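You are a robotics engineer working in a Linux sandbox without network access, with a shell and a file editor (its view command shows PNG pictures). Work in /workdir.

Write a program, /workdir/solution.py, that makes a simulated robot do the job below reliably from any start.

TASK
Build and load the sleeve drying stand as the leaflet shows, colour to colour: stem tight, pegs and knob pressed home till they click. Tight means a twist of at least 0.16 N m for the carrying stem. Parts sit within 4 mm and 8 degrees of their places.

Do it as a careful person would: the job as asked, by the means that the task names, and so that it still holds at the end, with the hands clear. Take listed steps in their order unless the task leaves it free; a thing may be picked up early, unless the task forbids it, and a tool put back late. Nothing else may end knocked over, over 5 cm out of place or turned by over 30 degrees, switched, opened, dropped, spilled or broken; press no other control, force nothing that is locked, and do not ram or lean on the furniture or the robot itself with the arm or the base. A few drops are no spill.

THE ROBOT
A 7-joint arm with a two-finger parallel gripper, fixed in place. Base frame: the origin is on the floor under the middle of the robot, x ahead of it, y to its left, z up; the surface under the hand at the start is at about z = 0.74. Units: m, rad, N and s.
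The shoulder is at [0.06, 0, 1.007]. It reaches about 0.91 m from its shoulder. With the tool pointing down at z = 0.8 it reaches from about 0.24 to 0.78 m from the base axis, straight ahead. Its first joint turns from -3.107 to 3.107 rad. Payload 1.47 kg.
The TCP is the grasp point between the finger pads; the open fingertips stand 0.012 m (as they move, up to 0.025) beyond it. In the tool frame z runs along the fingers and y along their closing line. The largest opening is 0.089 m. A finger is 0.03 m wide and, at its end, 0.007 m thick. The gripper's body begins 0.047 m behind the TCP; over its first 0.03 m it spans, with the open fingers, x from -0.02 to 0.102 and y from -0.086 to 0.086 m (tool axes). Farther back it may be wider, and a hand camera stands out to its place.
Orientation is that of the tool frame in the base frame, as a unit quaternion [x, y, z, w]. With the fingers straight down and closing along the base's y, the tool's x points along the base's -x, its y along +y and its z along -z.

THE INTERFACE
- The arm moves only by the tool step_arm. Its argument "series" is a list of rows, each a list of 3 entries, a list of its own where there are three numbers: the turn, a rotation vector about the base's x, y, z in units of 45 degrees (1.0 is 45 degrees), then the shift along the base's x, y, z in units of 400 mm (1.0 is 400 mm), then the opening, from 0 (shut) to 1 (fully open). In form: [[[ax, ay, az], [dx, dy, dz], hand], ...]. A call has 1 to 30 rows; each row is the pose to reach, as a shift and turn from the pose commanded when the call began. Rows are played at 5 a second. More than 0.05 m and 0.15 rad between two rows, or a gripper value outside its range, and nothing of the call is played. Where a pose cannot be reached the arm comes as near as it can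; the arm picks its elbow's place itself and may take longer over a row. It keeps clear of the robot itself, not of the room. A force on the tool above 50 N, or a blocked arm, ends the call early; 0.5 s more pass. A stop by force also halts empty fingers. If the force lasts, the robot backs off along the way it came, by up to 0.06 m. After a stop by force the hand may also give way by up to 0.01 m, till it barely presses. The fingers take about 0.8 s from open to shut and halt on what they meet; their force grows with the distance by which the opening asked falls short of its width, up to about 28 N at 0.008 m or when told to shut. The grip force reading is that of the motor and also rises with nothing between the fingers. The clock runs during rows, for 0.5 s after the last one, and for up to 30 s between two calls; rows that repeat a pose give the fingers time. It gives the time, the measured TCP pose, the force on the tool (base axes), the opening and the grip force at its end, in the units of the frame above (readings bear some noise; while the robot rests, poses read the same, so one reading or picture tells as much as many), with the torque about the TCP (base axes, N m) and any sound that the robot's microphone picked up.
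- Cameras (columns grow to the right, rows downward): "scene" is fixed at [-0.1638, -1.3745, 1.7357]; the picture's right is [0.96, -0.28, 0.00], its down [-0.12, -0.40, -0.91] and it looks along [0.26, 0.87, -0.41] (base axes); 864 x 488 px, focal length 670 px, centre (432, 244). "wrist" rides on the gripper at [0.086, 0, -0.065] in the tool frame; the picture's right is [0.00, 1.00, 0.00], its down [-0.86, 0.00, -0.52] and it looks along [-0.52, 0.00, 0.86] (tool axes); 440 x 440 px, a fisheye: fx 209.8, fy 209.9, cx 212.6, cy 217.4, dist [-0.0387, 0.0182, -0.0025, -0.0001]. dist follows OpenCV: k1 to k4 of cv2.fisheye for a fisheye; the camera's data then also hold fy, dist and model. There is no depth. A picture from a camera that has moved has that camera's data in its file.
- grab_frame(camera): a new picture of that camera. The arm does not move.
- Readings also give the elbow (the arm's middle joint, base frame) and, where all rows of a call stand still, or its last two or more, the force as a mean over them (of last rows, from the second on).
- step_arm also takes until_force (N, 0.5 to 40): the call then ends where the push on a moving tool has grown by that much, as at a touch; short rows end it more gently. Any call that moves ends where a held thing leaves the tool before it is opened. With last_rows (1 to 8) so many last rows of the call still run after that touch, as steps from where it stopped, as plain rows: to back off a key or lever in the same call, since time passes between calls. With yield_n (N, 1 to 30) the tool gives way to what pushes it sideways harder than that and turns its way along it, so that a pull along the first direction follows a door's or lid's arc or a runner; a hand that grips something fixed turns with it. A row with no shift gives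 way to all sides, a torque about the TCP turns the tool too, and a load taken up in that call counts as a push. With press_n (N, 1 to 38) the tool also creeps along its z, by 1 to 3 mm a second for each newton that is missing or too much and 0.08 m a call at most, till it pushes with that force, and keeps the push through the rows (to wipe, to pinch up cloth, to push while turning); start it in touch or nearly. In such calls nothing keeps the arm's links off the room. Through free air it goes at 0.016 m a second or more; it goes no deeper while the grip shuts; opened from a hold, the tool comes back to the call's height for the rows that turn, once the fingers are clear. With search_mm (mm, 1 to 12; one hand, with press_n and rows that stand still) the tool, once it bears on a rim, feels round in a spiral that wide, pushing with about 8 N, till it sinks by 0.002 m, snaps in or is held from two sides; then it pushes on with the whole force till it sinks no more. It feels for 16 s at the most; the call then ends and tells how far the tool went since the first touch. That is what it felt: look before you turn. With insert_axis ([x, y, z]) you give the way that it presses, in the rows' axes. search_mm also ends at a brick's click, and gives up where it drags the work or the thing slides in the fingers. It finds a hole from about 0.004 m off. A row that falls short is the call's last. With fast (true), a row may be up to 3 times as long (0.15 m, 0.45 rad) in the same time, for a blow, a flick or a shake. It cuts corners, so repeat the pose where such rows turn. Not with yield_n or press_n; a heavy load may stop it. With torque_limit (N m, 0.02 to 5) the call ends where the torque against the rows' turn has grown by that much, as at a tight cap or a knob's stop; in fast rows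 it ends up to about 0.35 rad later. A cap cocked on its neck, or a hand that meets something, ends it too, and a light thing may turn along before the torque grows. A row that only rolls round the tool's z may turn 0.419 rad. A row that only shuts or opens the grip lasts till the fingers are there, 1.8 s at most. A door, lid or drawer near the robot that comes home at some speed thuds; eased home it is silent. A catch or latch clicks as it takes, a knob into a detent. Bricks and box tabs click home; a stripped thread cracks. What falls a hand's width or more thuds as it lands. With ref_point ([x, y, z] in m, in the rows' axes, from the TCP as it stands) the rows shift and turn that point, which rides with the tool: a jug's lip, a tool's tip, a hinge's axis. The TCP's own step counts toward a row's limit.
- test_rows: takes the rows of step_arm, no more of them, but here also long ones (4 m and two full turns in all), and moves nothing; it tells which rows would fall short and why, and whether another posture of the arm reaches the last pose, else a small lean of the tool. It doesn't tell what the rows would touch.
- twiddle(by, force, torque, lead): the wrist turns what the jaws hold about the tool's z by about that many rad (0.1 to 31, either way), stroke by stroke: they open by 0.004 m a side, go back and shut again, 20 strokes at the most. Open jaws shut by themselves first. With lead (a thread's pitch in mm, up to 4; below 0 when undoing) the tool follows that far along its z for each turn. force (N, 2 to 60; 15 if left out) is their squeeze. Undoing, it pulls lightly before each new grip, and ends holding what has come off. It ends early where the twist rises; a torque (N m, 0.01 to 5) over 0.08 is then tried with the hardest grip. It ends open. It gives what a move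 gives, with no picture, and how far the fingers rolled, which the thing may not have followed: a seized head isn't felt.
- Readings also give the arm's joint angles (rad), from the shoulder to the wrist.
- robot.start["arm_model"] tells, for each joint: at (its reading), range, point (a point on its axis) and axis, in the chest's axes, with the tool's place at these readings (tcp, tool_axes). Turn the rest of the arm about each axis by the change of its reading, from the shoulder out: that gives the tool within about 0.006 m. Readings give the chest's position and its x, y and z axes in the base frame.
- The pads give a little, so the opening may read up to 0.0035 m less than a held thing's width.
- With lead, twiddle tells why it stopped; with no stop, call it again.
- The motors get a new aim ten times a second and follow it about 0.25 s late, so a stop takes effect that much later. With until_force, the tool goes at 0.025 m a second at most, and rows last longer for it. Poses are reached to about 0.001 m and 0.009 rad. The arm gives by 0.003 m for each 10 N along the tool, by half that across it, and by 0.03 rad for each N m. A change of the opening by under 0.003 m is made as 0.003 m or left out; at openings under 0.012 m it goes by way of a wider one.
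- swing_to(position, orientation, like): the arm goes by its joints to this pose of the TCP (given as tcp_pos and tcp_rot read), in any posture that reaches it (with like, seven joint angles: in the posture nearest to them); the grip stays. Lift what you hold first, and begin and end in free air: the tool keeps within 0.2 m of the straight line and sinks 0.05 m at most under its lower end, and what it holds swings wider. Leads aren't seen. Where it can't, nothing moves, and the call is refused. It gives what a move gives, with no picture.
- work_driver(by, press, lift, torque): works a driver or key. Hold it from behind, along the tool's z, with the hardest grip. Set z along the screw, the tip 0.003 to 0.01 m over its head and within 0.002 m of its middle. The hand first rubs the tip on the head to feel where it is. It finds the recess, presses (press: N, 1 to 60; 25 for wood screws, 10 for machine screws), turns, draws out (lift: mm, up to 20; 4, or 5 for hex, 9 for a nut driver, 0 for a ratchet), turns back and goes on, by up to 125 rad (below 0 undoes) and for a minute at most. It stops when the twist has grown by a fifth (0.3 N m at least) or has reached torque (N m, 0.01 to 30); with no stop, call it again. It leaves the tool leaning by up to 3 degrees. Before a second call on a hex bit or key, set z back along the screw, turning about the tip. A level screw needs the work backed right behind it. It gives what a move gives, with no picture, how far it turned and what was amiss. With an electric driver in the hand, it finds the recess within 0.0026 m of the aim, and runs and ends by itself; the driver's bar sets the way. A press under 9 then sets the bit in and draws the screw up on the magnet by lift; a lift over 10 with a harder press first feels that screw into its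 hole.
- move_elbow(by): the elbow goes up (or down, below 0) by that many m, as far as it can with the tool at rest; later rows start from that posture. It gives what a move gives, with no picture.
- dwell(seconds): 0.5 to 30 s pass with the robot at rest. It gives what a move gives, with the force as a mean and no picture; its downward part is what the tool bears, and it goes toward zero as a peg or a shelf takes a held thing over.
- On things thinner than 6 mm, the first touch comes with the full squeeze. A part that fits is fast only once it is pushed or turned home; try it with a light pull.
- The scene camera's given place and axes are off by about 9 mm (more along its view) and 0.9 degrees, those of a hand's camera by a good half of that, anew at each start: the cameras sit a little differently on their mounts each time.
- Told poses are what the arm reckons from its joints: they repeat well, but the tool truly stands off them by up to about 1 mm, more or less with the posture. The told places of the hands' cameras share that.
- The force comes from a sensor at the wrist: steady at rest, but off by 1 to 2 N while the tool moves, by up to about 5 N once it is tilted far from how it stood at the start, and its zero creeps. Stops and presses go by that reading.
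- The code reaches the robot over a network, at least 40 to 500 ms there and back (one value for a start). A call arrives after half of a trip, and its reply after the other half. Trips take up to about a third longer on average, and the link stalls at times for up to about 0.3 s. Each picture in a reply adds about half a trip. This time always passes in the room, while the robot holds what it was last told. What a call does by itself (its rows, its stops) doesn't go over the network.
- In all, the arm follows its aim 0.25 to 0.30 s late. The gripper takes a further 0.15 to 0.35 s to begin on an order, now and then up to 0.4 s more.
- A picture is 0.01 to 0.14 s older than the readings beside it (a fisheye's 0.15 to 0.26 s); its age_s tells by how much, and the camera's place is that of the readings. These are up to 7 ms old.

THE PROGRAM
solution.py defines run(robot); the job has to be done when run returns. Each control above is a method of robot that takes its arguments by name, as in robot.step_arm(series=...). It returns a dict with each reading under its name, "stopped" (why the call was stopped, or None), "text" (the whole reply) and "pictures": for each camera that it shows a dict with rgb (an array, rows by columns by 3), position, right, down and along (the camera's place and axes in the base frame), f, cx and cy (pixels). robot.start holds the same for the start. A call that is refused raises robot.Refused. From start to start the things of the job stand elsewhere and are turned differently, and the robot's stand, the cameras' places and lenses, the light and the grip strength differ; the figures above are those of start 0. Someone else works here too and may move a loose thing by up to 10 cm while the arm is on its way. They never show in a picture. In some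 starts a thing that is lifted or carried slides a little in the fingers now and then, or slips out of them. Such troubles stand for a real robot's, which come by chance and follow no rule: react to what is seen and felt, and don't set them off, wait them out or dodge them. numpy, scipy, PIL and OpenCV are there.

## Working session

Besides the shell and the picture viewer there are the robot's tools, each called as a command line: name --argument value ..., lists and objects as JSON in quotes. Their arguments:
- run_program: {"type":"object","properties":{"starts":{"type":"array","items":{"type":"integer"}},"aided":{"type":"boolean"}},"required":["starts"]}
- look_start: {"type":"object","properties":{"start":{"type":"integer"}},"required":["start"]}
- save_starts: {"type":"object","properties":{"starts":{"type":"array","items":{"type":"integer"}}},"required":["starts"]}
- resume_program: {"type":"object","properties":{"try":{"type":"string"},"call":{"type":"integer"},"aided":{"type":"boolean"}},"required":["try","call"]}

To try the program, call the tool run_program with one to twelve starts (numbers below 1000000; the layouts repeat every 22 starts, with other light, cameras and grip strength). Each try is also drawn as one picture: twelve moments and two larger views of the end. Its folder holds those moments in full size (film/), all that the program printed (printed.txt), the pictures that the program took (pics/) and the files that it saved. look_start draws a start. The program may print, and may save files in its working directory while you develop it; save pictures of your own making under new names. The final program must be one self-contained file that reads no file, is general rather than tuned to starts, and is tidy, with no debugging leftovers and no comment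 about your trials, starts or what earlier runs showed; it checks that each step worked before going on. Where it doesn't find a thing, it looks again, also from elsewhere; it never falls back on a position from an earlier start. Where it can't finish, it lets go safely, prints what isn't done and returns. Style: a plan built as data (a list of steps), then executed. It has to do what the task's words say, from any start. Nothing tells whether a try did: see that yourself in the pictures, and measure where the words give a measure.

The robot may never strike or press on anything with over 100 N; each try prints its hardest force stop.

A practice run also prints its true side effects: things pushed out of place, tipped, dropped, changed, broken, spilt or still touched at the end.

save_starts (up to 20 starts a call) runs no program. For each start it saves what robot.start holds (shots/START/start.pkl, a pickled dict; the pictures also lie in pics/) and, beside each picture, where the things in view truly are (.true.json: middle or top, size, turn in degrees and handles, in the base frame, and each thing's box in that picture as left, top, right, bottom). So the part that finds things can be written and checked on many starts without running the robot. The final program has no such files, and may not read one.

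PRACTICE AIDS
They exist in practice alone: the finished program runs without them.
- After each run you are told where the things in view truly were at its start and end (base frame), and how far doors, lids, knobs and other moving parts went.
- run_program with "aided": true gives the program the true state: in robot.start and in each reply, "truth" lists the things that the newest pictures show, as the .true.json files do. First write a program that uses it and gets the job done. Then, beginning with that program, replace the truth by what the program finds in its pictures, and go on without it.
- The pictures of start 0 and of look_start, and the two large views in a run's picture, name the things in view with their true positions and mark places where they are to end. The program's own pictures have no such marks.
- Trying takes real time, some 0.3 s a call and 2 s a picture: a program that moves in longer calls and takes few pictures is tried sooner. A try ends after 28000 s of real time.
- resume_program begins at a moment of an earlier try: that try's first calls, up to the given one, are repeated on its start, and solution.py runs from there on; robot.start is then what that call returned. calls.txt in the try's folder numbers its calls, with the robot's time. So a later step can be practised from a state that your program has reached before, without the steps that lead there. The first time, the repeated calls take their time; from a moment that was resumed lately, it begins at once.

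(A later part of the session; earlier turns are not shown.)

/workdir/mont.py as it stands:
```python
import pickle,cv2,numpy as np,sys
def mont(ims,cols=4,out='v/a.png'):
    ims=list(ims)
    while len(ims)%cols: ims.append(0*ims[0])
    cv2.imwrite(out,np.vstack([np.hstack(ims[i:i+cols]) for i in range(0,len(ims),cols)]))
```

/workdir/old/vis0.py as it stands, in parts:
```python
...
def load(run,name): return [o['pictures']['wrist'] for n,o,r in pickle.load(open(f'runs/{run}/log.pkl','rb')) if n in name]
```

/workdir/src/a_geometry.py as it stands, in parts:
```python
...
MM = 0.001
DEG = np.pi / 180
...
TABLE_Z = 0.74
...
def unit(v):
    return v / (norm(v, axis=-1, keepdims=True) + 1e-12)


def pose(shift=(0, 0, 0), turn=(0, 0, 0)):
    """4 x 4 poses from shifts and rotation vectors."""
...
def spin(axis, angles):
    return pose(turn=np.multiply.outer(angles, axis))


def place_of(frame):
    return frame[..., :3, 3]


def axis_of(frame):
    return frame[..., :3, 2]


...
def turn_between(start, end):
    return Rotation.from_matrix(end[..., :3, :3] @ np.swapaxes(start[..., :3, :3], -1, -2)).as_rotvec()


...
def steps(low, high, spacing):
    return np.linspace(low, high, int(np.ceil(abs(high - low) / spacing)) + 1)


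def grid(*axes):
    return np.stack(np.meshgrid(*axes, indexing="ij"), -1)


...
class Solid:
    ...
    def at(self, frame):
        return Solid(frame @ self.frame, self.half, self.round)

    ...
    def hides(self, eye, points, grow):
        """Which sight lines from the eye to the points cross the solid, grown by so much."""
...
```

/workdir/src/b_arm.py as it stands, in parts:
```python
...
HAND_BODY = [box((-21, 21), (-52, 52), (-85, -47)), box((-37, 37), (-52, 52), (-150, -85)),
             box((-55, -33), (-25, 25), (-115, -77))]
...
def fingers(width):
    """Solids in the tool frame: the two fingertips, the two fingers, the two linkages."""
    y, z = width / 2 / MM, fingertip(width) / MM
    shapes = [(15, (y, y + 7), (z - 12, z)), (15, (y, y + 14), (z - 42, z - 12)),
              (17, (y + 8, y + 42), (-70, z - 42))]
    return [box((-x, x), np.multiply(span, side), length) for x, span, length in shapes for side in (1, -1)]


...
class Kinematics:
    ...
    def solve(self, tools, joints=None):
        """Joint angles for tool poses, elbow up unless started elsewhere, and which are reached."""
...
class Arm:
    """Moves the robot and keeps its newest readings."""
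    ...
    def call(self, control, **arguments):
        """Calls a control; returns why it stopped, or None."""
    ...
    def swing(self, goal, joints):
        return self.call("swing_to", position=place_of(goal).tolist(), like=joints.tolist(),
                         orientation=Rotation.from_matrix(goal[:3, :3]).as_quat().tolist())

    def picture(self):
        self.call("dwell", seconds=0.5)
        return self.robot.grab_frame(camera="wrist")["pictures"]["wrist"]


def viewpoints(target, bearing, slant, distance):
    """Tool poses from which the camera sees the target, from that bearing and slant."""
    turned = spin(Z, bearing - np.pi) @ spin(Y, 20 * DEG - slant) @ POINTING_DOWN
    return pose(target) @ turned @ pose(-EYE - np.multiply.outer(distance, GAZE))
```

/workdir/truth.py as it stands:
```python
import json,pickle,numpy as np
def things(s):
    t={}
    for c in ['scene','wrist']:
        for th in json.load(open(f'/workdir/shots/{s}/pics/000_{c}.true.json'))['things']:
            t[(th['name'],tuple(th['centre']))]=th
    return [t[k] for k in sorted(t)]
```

View /workdir/v/a.png

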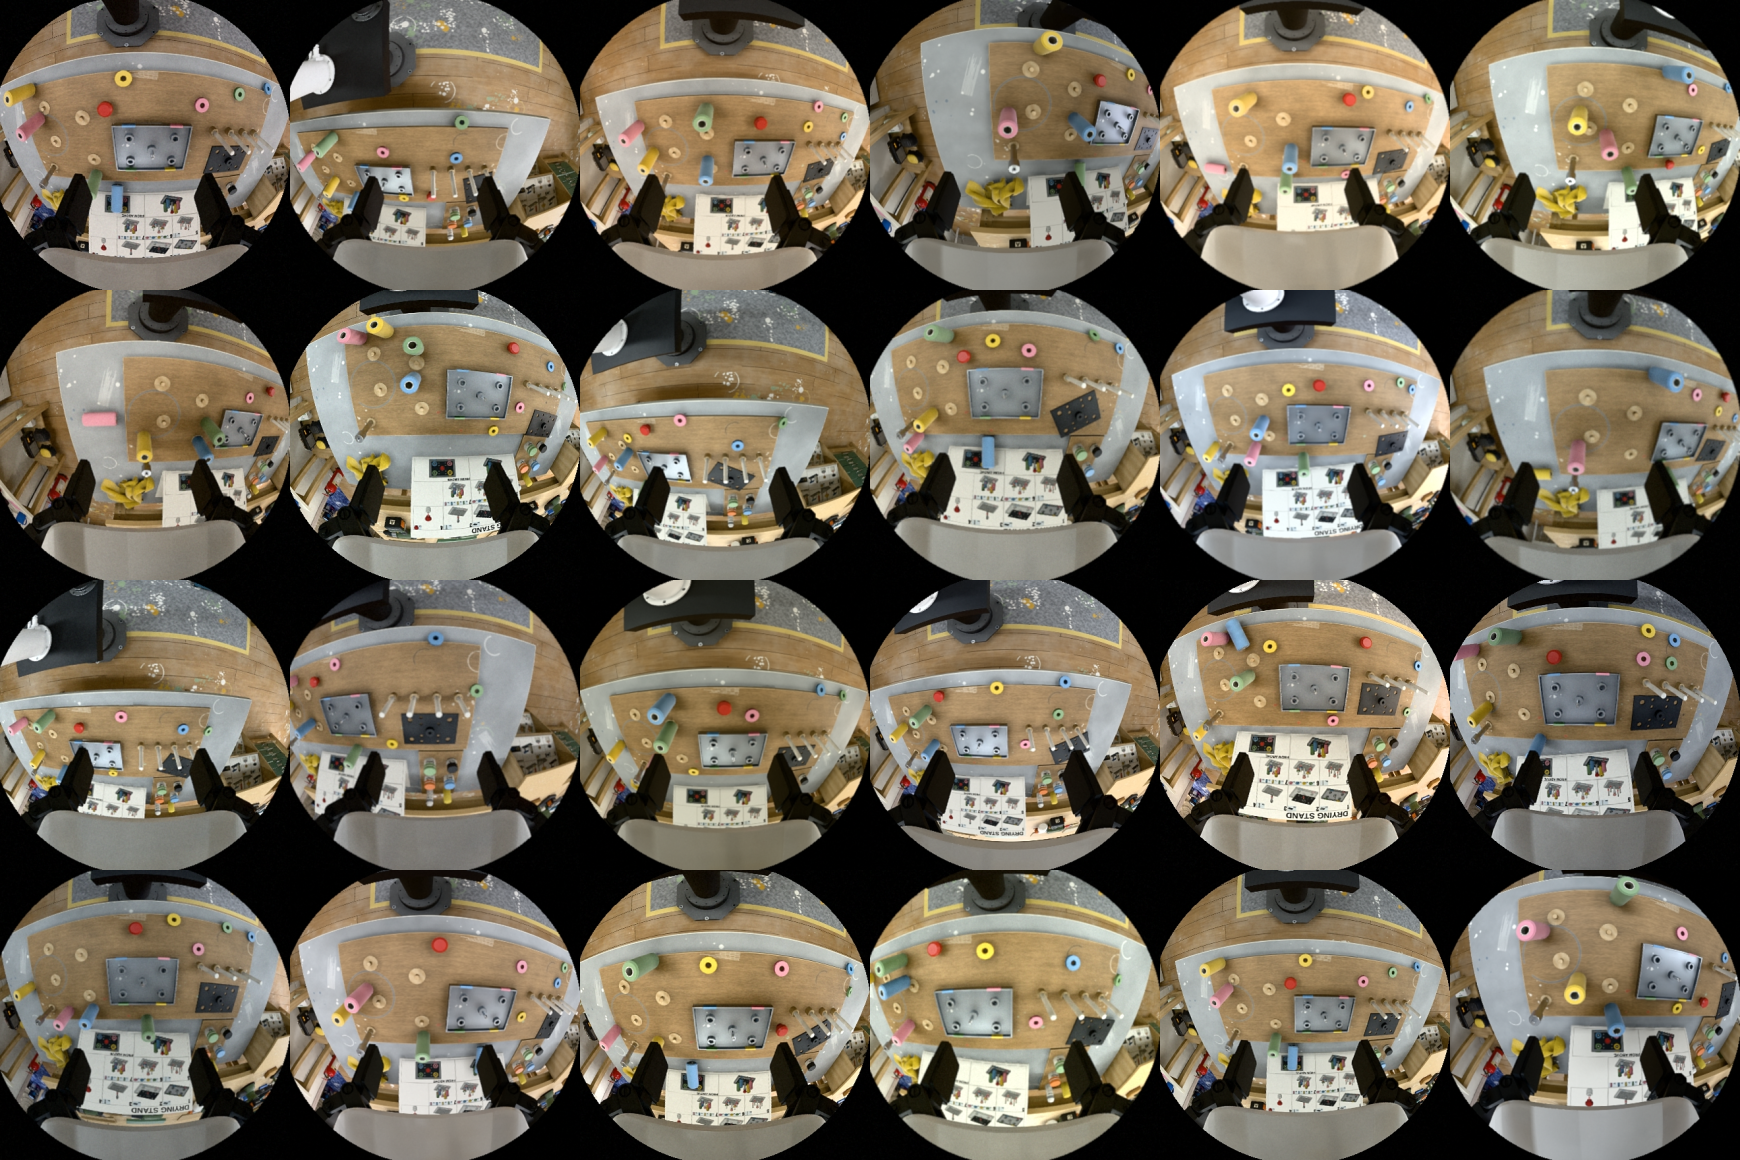

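```bash
cd /workdir; cat > src/c_camera.py <<'E'
# ------------------------------------------------------------------------------- pictures

@dataclass
class Lens:
    """What has been learnt about the wrist camera: turn, shift, focal length, middle, bend."""
    errors: np.ndarray = field(default_factory=lambda: np.zeros(10))
    balance: np.ndarray = field(default_factory=lambda: np.ones(3, np.float32))


class View:
    """A wrist picture with the geometry of the camera."""

    def __init__(self, picture, lens, tool, width):
        self.picture, self.lens, self.tool = picture, lens, tool
        self.rgb = cv2.GaussianBlur(picture["rgb"].astype(np.float32), (0, 0), 0.6)
        self.told = pose(picture["position"])
        self.told[:3, :3] = np.transpose([picture[name] for name in ("right", "down", "along")])
        self.adjust()
        rows, columns = self.rgb.shape[:2]
        rays = self.rays(grid(np.arange(0, rows, 2.0), np.arange(0, columns, 2.0))[..., ::-1])
        blocked = rays @ axis_of(self.frame) < np.cos(60 * DEG)
        for solid, grow in [(s, 2.5 * MM) for s in fingers(width)] + [(HAND_BODY[0], 5 * MM)]:
            blocked |= solid.at(tool).hides(self.eye, self.eye + rays, grow)
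        self.free = cv2.resize(np.float32(~blocked), (columns, rows))

    def adjust(self):
        """Takes over the newest calibration."""
        errors, told = self.lens.errors, self.picture
        self.frame = self.told @ pose(errors[3:6], errors[:3])
        self.eye = place_of(self.frame)
        self.focal = np.array([told["f"], told["fy"]]) * (1 + errors[6])
        self.middle = np.array([told["cx"], told["cy"]]) + errors[7:9]
        self.bend = np.r_[np.add(told["dist"], [errors[9], 0, 0, 0])[::-1], 1]
        self.maps = {}

    def project(self, points):
        local = (points - self.eye) @ self.frame[:3, :3]
        across = np.sqrt(local[..., 0] ** 2 + local[..., 1] ** 2) + 1e-12
        angle = np.arctan2(across, local[..., 2])
        scale = angle * np.polyval(self.bend, angle ** 2) / across
        return self.middle + self.focal * local[..., :2] * scale[..., None]

    def rays(self, pixels):
        flat = (pixels - self.middle) / self.focal
        angle = radius = norm(flat, axis=-1, keepdims=True)
        for _ in range(5):
            angle = radius / np.polyval(self.bend, angle ** 2)
        return np.concatenate([unit(flat) * np.sin(angle), np.cos(angle)], -1) @ self.frame[:3, :3].T

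    def on_level(self, pixels, height):
        rays = self.rays(pixels)
        return self.eye + rays * (height - self.eye[2]) / rays[..., 2:]

    def likeness(self, colour):
        """For each pixel, from 0 to 1, how well it matches the named colour."""
        if colour not in self.maps:
            self.maps[colour] = likeness(self.rgb * self.lens.balance, colour)
        return self.maps[colour]


def read(image, pixels, method=cv2.INTER_LINEAR):
    """The image's values at these pixel places; 0 outside it."""
    flat = pixels.reshape(-1, 2).astype(np.float32)
    block = np.resize(flat, (len(flat) // 256 + 1, 256, 2))
    values = cv2.remap(image, block, None, method).reshape((-1,) + image.shape[2:])
    return values[:len(flat)].reshape(pixels.shape[:-1] + image.shape[2:])


# Ranges of log(red / green), log(green / blue) and log(brightness / that of the board).
COLOURS = {
    "wood": ((0.10, 0.36), (0.20, 0.62), (-0.9, 0.8)),
}


def likeness(rgb, colour):
    red, green, blue = np.moveaxis(np.log(rgb + 6), -1, 0)
    measures = (red - green, green - blue, np.log(rgb.max(-1) + 6) - np.log(156))
    inside = [np.minimum(value - low, high - value) / soft
              for value, (low, high), soft in zip(measures, COLOURS[colour], (0.08, 0.12, 0.25))]
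    return np.clip(0.5 + np.min(inside, 0), 0, 1).astype(np.float32)


def colours_at(views, points):
    """The middle colour that the views show at each point, and where any of them sees it."""
    pixels = [view.project(points) for view in views]
    seen = np.array([read(view.free, at) > 0.9 for view, at in zip(views, pixels)])
    colours = np.array([read(view.rgb, at) for view, at in zip(views, pixels)])
    colours[~seen] = 999
    middle = (np.maximum(seen.sum(0), 1) - 1) // 2
    median = np.take_along_axis(np.sort(colours, 0), middle[None, ..., None], 0)[0]
    return median * views[0].lens.balance, seen.any(0)


def find_rectangle(points, evidence, size, border):
    """The level rectangle with most evidence inside and least round it, and its score up to 1."""
    spacing = norm(points[1, 0] - points[0, 0])
    count = int((norm(size) / 2 + border) / spacing)
    offsets = grid(*[np.arange(-count, count + 1) * spacing] * 2)
    best = (None, -np.inf)
    for yaw in np.arange(-90, 90, 2) * DEG:
        beyond = (np.abs(offsets @ spin(Z, yaw)[:2, :2]) - np.divide(size, 2)).max(-1)
        inner, outer = beyond < 0, (beyond >= 0) & (beyond < border)
        kernel = np.float32(inner / inner.sum() - outer / outer.sum())
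        scores = cv2.filter2D(np.float32(evidence), -1, kernel, borderType=cv2.BORDER_CONSTANT)
        if scores.max() > best[1]:
            best = (pose(points.reshape(-1, 3)[scores.argmax()], yaw * Z), scores.max())
    return best


def find_board(views):
    points = grid(steps(0.1, 1.0, 0.01), steps(-0.8, 0.8, 0.01), [TABLE_Z + 0.009])[:, :, 0]
    colours, seen = colours_at(views, points)
    return find_rectangle(points, (likeness(colours, "wood") - 0.5) * seen, (0.34, 0.8), 0.035)


E
cat src/a_geometry.py src/b_arm.py src/c_camera.py > dev.py
python3 - <<'E'
import pickle,time
from dev import *
from truth import things
from mont import mont
ims=[]
for s in range(24):
    st=pickle.load(open(f'shots/{s}/start.pkl','rb'))
    T=pose(st['tcp_pos'],Rotation.from_quat(st['tcp_rot']).as_rotvec()); t=time.time()
    v=View(st['pictures']['wrist'],Lens(),T,0.0888); t1=time.time()
    B,sc=find_board([v]); b=[t['centre'] for t in things(s) if 'board' in t['name']]
    print(s,place_of(B).round(3),round(turn_between(np.eye(4),B)[2]/DEG),round(sc,2),b[:1],'%.2f %.2f'%(t1-t,time.time()-t1))
    if s<2: ims.append(np.uint8(v.rgb[...,::-1]*(0.5+0.5*v.free[...,None])+(1-v.free[...,None])*[0,90,0]))
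for run in ['007_start13','008_start13']:
  for n,o,r in pickle.load(open(f'runs/{run}/log.pkl','rb')):
    if n=='held':
        v=View(o['pictures']['wrist'],Lens(),pose(r['tcp_pos'],Rotation.from_quat(r['tcp_rot']).as_rotvec()),r['grip_width'])
        ims.append(np.uint8(v.rgb[...,::-1]**0.7*5*(0.7+0.3*v.free[...,None])+(1-v.free[...,None])*[0,50,0]))
mont(ims[:2]+ims[3:6]+ims[7:8],3)
E
```

```text
0 [0.57  0.12  0.749] 0 0.54 [[0.57, 0.12, 0.754]] 0.09 0.19
1 [0.42  0.18  0.749] 0 0.49 [[0.42, 0.17, 0.754]] 0.06 0.20
2 [0.57  0.11  0.749] 0 0.52 [[0.57, 0.12, 0.754]] 0.06 0.20
3 [0.46  0.06  0.749] 2 0.34 [] 0.06 0.19
4 [0.58  0.14  0.749] 0 0.53 [[0.57, 0.17, 0.754]] 0.05 0.22
5 [0.48  0.06  0.749] 0 0.45 [] 0.05 0.20
6 [0.51  0.22  0.749] 2 0.41 [] 0.05 0.18
7 [0.41  0.21  0.749] 2 0.55 [] 0.05 0.17
8 [0.52  0.13  0.749] 0 0.47 [[0.52, 0.12, 0.754]] 0.05 0.18
9 [0.47  0.06  0.749] 0 0.54 [] 0.05 0.19
10 [0.47  0.15  0.749] 2 0.47 [] 0.04 0.20
11 [0.58  0.22  0.749] -4 0.39 [[0.57, 0.22, 0.754]] 0.06 0.20
12 [0.46  0.19  0.749] 0 0.47 [[0.47, 0.17, 0.754]] 0.05 0.20
13 [0.47  0.07  0.749] -2 0.43 [] 0.05 0.16
14 [0.52  0.16  0.749] 0 0.53 [[0.52, 0.17, 0.754]] 0.04 0.19
15 [0.56  0.17  0.749] 0 0.53 [[0.57, 0.17, 0.754]] 0.05 0.18
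16 [0.43  0.23  0.749] 0 0.58 [] 0.05 0.18
17 [0.43  0.07  0.749] -2 0.5 [] 0.05 0.21
18 [0.48  0.01  0.749] 0 0.55 [] 0.05 0.21
19 [0.52  0.12  0.749] -2 0.5 [] 0.06 0.19
20 [0.57  0.12  0.749] 0 0.55 [[0.57, 0.12, 0.754]] 0.05 0.17
21 [0.52  0.02  0.749] 0 0.51 [] 0.04 0.16
22 [0.57  0.12  0.749] -2 0.55 [[0.57, 0.12, 0.754]] 0.04 0.17
23 [0.43  0.16  0.749] -4 0.42 [[0.42, 0.17, 0.754]] 0.05 0.16
```

View /workdir/v/a.png

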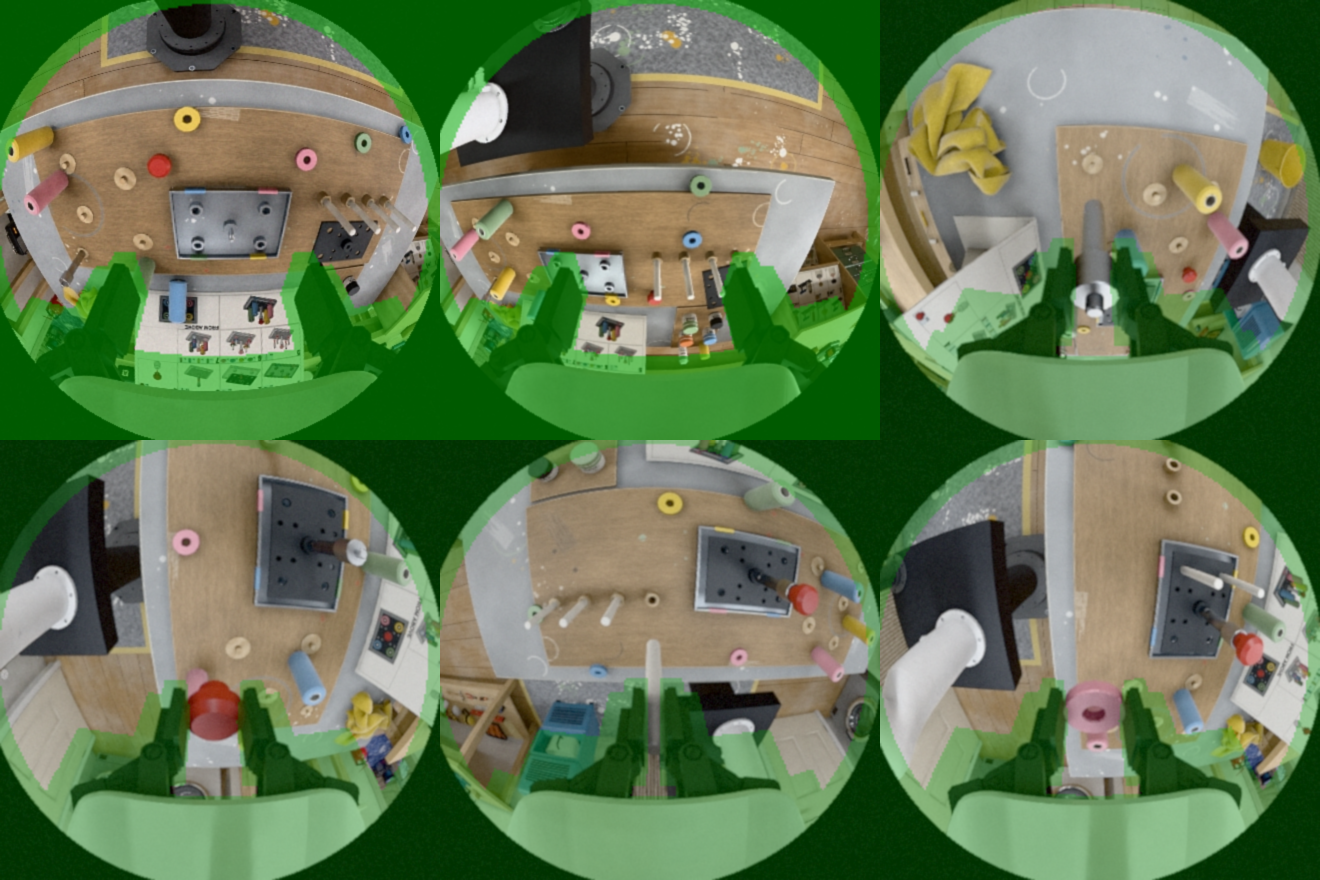

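```bash
cd /workdir; cat > src/x_survey.py <<'E'
import pickle
def run(robot):
    a=Arm(robot); log=[]; K=a.kinematics
    def snap(name):
        a.call('dwell',seconds=0.5); o=robot.grab_frame(camera='wrist'); log.append((name,o['pictures']['wrist'],dict(a.reading,pictures=None),o.get('truth')))
    log.append(('start',robot.start['pictures']['wrist'],dict(robot.start,pictures=None),robot.start['truth']))
    B,_=find_board([View(robot.start['pictures']['wrist'],Lens(),a.tool,a.width)]); c=place_of(B)
    for dx,dy,b,s in SURVEY:
        T=viewpoints(c+[dx,dy,0],b*DEG,s*DEG,0.32)
        inward=unit((K.shoulder-place_of(T))*[1,1,0])
        T=pose(np.outer(np.arange(12)*0.02,inward))@T
        q,ok=K.solve(T)
        if not ok.any(): print('skip',dy,b,s); continue
        i=ok.argmax()
        try: r=a.swing(T[i],q[i])
        except Trouble as e: print(e); continue
        snap('survey')
        if r or abs(a.joints-q[i]).max()>0.3: print(dy,b,s,i,r,(a.joints-q[i]).round(2))
    pickle.dump(log,open('log.pkl','wb'))
SURVEY=[(0.06,0.1,150,45),(0.06,0.32,130,35),(-0.04,0.32,60,20),(-0.04,0.1,70,40),(0.06,-0.1,30,10),(-0.04,-0.3,60,35),(0.06,-0.32,130,20),(0.06,-0.32,220,35),(-0.04,-0.32,300,20),(0.12,-0.08,220,35),(-0.04,0.0,320,15),(-0.04,0.32,280,35),(0.06,0.32,220,30)]
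E
cat src/a_geometry.py src/b_arm.py src/c_camera.py src/x_survey.py > solution.py
```

```text
(no output)
```

run_program --starts '[0,4,11,16]' --aided true

```text
start 0: the program ran to its end; ended at 49 s after 36 calls; force stops 0; side effects: none; picture: runs/011_start0/film.png
truly, at the start (base frame, m): drain plate middle [0.655, 0.39, 0.759], turned -90.0 degrees; pink drip collar middle [0.475, 0.242, 0.754], turned -15.0 degrees; pink washed sleeve middle [0.501, -0.207, 0.8], turned 60.0 degrees; blue drip collar middle [0.388, 0.489, 0.75], turned -112.0 degrees; blue washed sleeve middle [0.791, 0.008, 0.786], turned -15.0 degrees; yellow drip collar middle [0.418, 0.053, 0.754], turned -24.0 degrees; yellow washed sleeve middle [0.407, -0.221, 0.799], turned -104.0 degrees; green drip collar middle [0.43, 0.358, 0.754], turned -136.0 degrees; green washed sleeve middle [0.704, -0.054, 0.799], turned -122.0 degrees; carrying stem middle [0.685, -0.22, 0.807], turned -90.0 degrees; red knob middle [0.485, 0.01, 0.764], turned 144.0 degrees; drying peg middle [0.545, 0.465, 0.806], turned -90.0 degrees; drying peg middle [0.545, 0.407, 0.806], turned -90.0 degrees; drying peg middle [0.545, 0.349, 0.806], turned -90.0 degrees; drying peg middle [0.545, 0.291, 0.806], turned -90.0 degrees; drying stand work board middle [0.57, 0.12, 0.754], turned -90.0 degrees
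truly, at the end (base frame, m): drain plate middle [0.655, 0.39, 0.759], turned -90.0 degrees; pink drip collar middle [0.475, 0.242, 0.754], turned -15.0 degrees; pink washed sleeve middle [0.501, -0.207, 0.8], turned 60.0 degrees; blue drip collar middle [0.388, 0.489, 0.75], turned -112.0 degrees; blue washed sleeve middle [0.791, 0.008, 0.786], turned -15.0 degrees; yellow drip collar middle [0.418, 0.053, 0.754], turned -24.0 degrees; yellow washed sleeve middle [0.407, -0.221, 0.799], turned -104.0 degrees; green drip collar middle [0.43, 0.358, 0.754], turned -136.0 degrees; green washed sleeve middle [0.704, -0.054, 0.799], turned -122.0 degrees; carrying stem middle [0.685, -0.22, 0.807], turned -90.0 degrees; red knob middle [0.485, 0.01, 0.764], turned 144.0 degrees; drying peg middle [0.545, 0.465, 0.806], turned -90.0 degrees; drying peg middle [0.545, 0.407, 0.806], turned -90.0 degrees; drying peg middle [0.545, 0.349, 0.806], turned -90.0 degrees; drying peg middle [0.545, 0.291, 0.806], turned -90.0 degrees; green touch-up pot middle [0.797, 0.39, 0.775], turned -90.0 degrees
skip 0.32 220 30

start 4: the program ran to its end; ended at 53 s after 36 calls; force stops 0; side effects: none; picture: runs/011_start4/film.png
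truly, at the start (base frame, m): drain plate middle [0.677, 0.411, 0.759], turned -84.0 degrees; pink drip collar middle [0.722, 0.208, 0.754], turned -175.0 degrees; pink washed sleeve middle [0.701, -0.306, 0.759], turned 178.0 degrees; blue drip collar middle [0.442, 0.406, 0.754], turned 119.0 degrees; blue washed sleeve middle [0.607, 0.009, 0.799], turned 148.0 degrees; yellow drip collar middle [0.42, 0.225, 0.754], turned -63.0 degrees; yellow washed sleeve middle [0.444, -0.1, 0.799], turned 29.0 degrees; green drip collar middle [0.397, 0.509, 0.753], turned -51.0 degrees; green washed sleeve middle [0.7, -0.009, 0.799], turned -47.0 degrees; carrying stem middle [0.685, -0.17, 0.807], turned -90.0 degrees; red knob middle [0.444, 0.165, 0.764], turned 164.0 degrees; drying peg middle [0.545, 0.515, 0.806], turned -90.0 degrees; drying peg middle [0.545, 0.457, 0.806], turned -90.0 degrees; drying peg middle [0.545, 0.399, 0.806], turned -90.0 degrees; drying peg middle [0.545, 0.341, 0.806], turned -90.0 degrees; drying stand work board middle [0.57, 0.17, 0.754], turned -90.0 degrees
truly, at the end (base frame, m): drain plate middle [0.677, 0.411, 0.759], turned -84.0 degrees; pink drip collar middle [0.722, 0.208, 0.754], turned -175.0 degrees; pink washed sleeve middle [0.701, -0.306, 0.759], turned 178.0 degrees; blue drip collar middle [0.442, 0.406, 0.754], turned 119.0 degrees; blue washed sleeve middle [0.607, 0.009, 0.799], turned 148.0 degrees; yellow drip collar middle [0.42, 0.225, 0.754], turned -63.0 degrees; yellow washed sleeve middle [0.444, -0.1, 0.799], turned 29.0 degrees; green drip collar middle [0.397, 0.509, 0.753], turned -51.0 degrees; green washed sleeve middle [0.7, -0.009, 0.799], turned -47.0 degrees; carrying stem middle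 [0.685, -0.17, 0.807], turned -90.0 degrees; red knob middle [0.444, 0.165, 0.764], turned 164.0 degrees; drying peg middle [0.545, 0.515, 0.806], turned -90.0 degrees; drying peg middle [0.545, 0.457, 0.806], turned -90.0 degrees; drying peg middle [0.545, 0.399, 0.806], turned -90.0 degrees; drying peg middle [0.545, 0.341, 0.806], turned -90.0 degrees; drying stand foot middle [0.6, 0.17, 0.776], turned -90.0 degrees
skip 0.32 220 30

start 11: the program ran to its end; ended at 50 s after 36 calls; force stops 0; side effects: none; picture: runs/011_start11/film.png
truly, at the start (base frame, m): drain plate middle [0.662, 0.45, 0.759], turned 84.0 degrees; pink drip collar middle [0.438, 0.235, 0.754], turned 130.0 degrees; pink washed sleeve middle [0.608, -0.108, 0.799], turned 114.0 degrees; blue drip collar middle [0.496, 0.532, 0.754], turned 115.0 degrees; blue washed sleeve middle [0.404, 0.083, 0.799], turned 1.0 degrees; yellow drip collar middle [0.479, 0.375, 0.754], turned 96.0 degrees; yellow washed sleeve middle [0.732, -0.26, 0.759], turned -175.0 degrees; green drip collar middle [0.396, 0.6, 0.752], turned -151.0 degrees; green washed sleeve middle [0.735, 0.212, 0.799], turned -55.0 degrees; carrying stem middle [0.685, -0.12, 0.807], turned -90.0 degrees; red knob middle [0.42, 0.381, 0.764], turned 35.0 degrees; drying peg middle [0.545, 0.565, 0.806], turned -90.0 degrees; drying peg middle [0.545, 0.507, 0.806], turned -90.0 degrees; drying peg middle [0.545, 0.449, 0.806], turned -90.0 degrees; drying peg middle [0.545, 0.391, 0.806], turned -90.0 degrees; drying stand work board middle [0.57, 0.22, 0.754], turned -90.0 degrees
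truly, at the end (base frame, m): drain plate middle [0.662, 0.45, 0.759], turned 84.0 degrees; pink drip collar middle [0.438, 0.235, 0.754], turned 130.0 degrees; pink washed sleeve middle [0.608, -0.108, 0.799], turned 114.0 degrees; blue drip collar middle [0.496, 0.532, 0.754], turned 115.0 degrees; blue washed sleeve middle [0.404, 0.083, 0.799], turned 1.0 degrees; yellow drip collar middle [0.479, 0.375, 0.754], turned 96.0 degrees; yellow washed sleeve middle [0.732, -0.26, 0.759], turned -175.0 degrees; green drip collar middle [0.396, 0.6, 0.752], turned -151.0 degrees; green washed sleeve middle [0.735, 0.212, 0.799], turned -55.0 degrees; carrying stem middle [0.685, -0.12, 0.807], turned -90.0 degrees; red knob middle [0.42, 0.381, 0.764], turned 35.0 degrees; drying peg middle [0.545, 0.565, 0.806], turned -90.0 degrees; drying peg middle [0.545, 0.507, 0.806], turned -90.0 degrees; drying peg middle [0.545, 0.449, 0.806], turned -90.0 degrees; drying peg middle [0.545, 0.391, 0.806], turned -90.0 degrees; green touch-up pot middle [0.797, 0.49, 0.775], turned -90.0 degrees
skip 0.32 220 30

start 16: the program ran to its end; ended at 49 s after 36 calls; force stops 0; side effects: none; picture: runs/011_start16/film.png
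truly, at the start (base frame, m): drain plate middle [0.478, 0.456, 0.759], turned -89.0 degrees; pink drip collar middle [0.559, 0.288, 0.754], turned -85.0 degrees; pink washed sleeve middle [0.276, -0.054, 0.799], turned 168.0 degrees; blue drip collar middle [0.323, 0.601, 0.754], turned -87.0 degrees; blue washed sleeve middle [0.275, 0.001, 0.768], turned -66.0 degrees; yellow drip collar middle [0.324, 0.094, 0.754], turned -65.0 degrees; yellow washed sleeve middle [0.587, -0.204, 0.79], turned 47.0 degrees; green drip collar middle [0.512, 0.602, 0.754], turned -16.0 degrees; green washed sleeve middle [0.408, 0.024, 0.799], turned 149.0 degrees; carrying stem middle [0.535, -0.12, 0.807], turned -90.0 degrees; red knob middle [0.297, 0.36, 0.764], turned 158.0 degrees; drying peg middle [0.395, 0.565, 0.806], turned -90.0 degrees; drying peg middle [0.395, 0.507, 0.806], turned -90.0 degrees; drying peg middle [0.395, 0.449, 0.806], turned -90.0 degrees; drying peg middle [0.395, 0.391, 0.806], turned -90.0 degrees; drying stand foot middle [0.45, 0.22, 0.776], turned -90.0 degrees
truly, at the end (base frame, m): drain plate middle [0.478, 0.456, 0.759], turned -89.0 degrees; pink drip collar middle [0.559, 0.288, 0.754], turned -85.0 degrees; pink washed sleeve middle [0.276, -0.054, 0.799], turned 168.0 degrees; blue drip collar middle [0.323, 0.601, 0.754], turned -87.0 degrees; blue washed sleeve middle [0.275, 0.001, 0.768], turned -66.0 degrees; yellow washed sleeve middle [0.587, -0.204, 0.79], turned 47.0 degrees; green drip collar middle [0.512, 0.602, 0.754], turned -16.0 degrees; green washed sleeve middle [0.408, 0.024, 0.799], turned 149.0 degrees; carrying stem middle [0.535, -0.12, 0.807], turned -90.0 degrees; red knob middle [0.297, 0.36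, 0.764], turned 158.0 degrees; drying peg middle [0.395, 0.565, 0.806], turned -90.0 degrees; drying peg middle [0.395, 0.507, 0.806], turned -90.0 degrees; drying peg middle [0.395, 0.449, 0.806], turned -90.0 degrees; drying peg middle [0.395, 0.391, 0.806], turned -90.0 degrees; green touch-up pot middle [0.647, 0.49, 0.775], turned -90.0 degrees; wax pot middle [0.647, 0.57, 0.771], turned -90.0 degrees
skip 0.32 220 30
```

```bash
cd /workdir; sed -i 's/(0.06,0.32,220,30)/(0.06,0.32,175,15)/' src/x_survey.py; cat src/a_geometry.py src/b_arm.py src/c_camera.py src/x_survey.py > solution.py; python3 -c "
from mont import *
L=pickle.load(open('runs/011_start16/log.pkl','rb'))
mont([p['rgb'][...,::-1] for n,p,r,t in L[1:]],4)"
```

```text
(no output)
```

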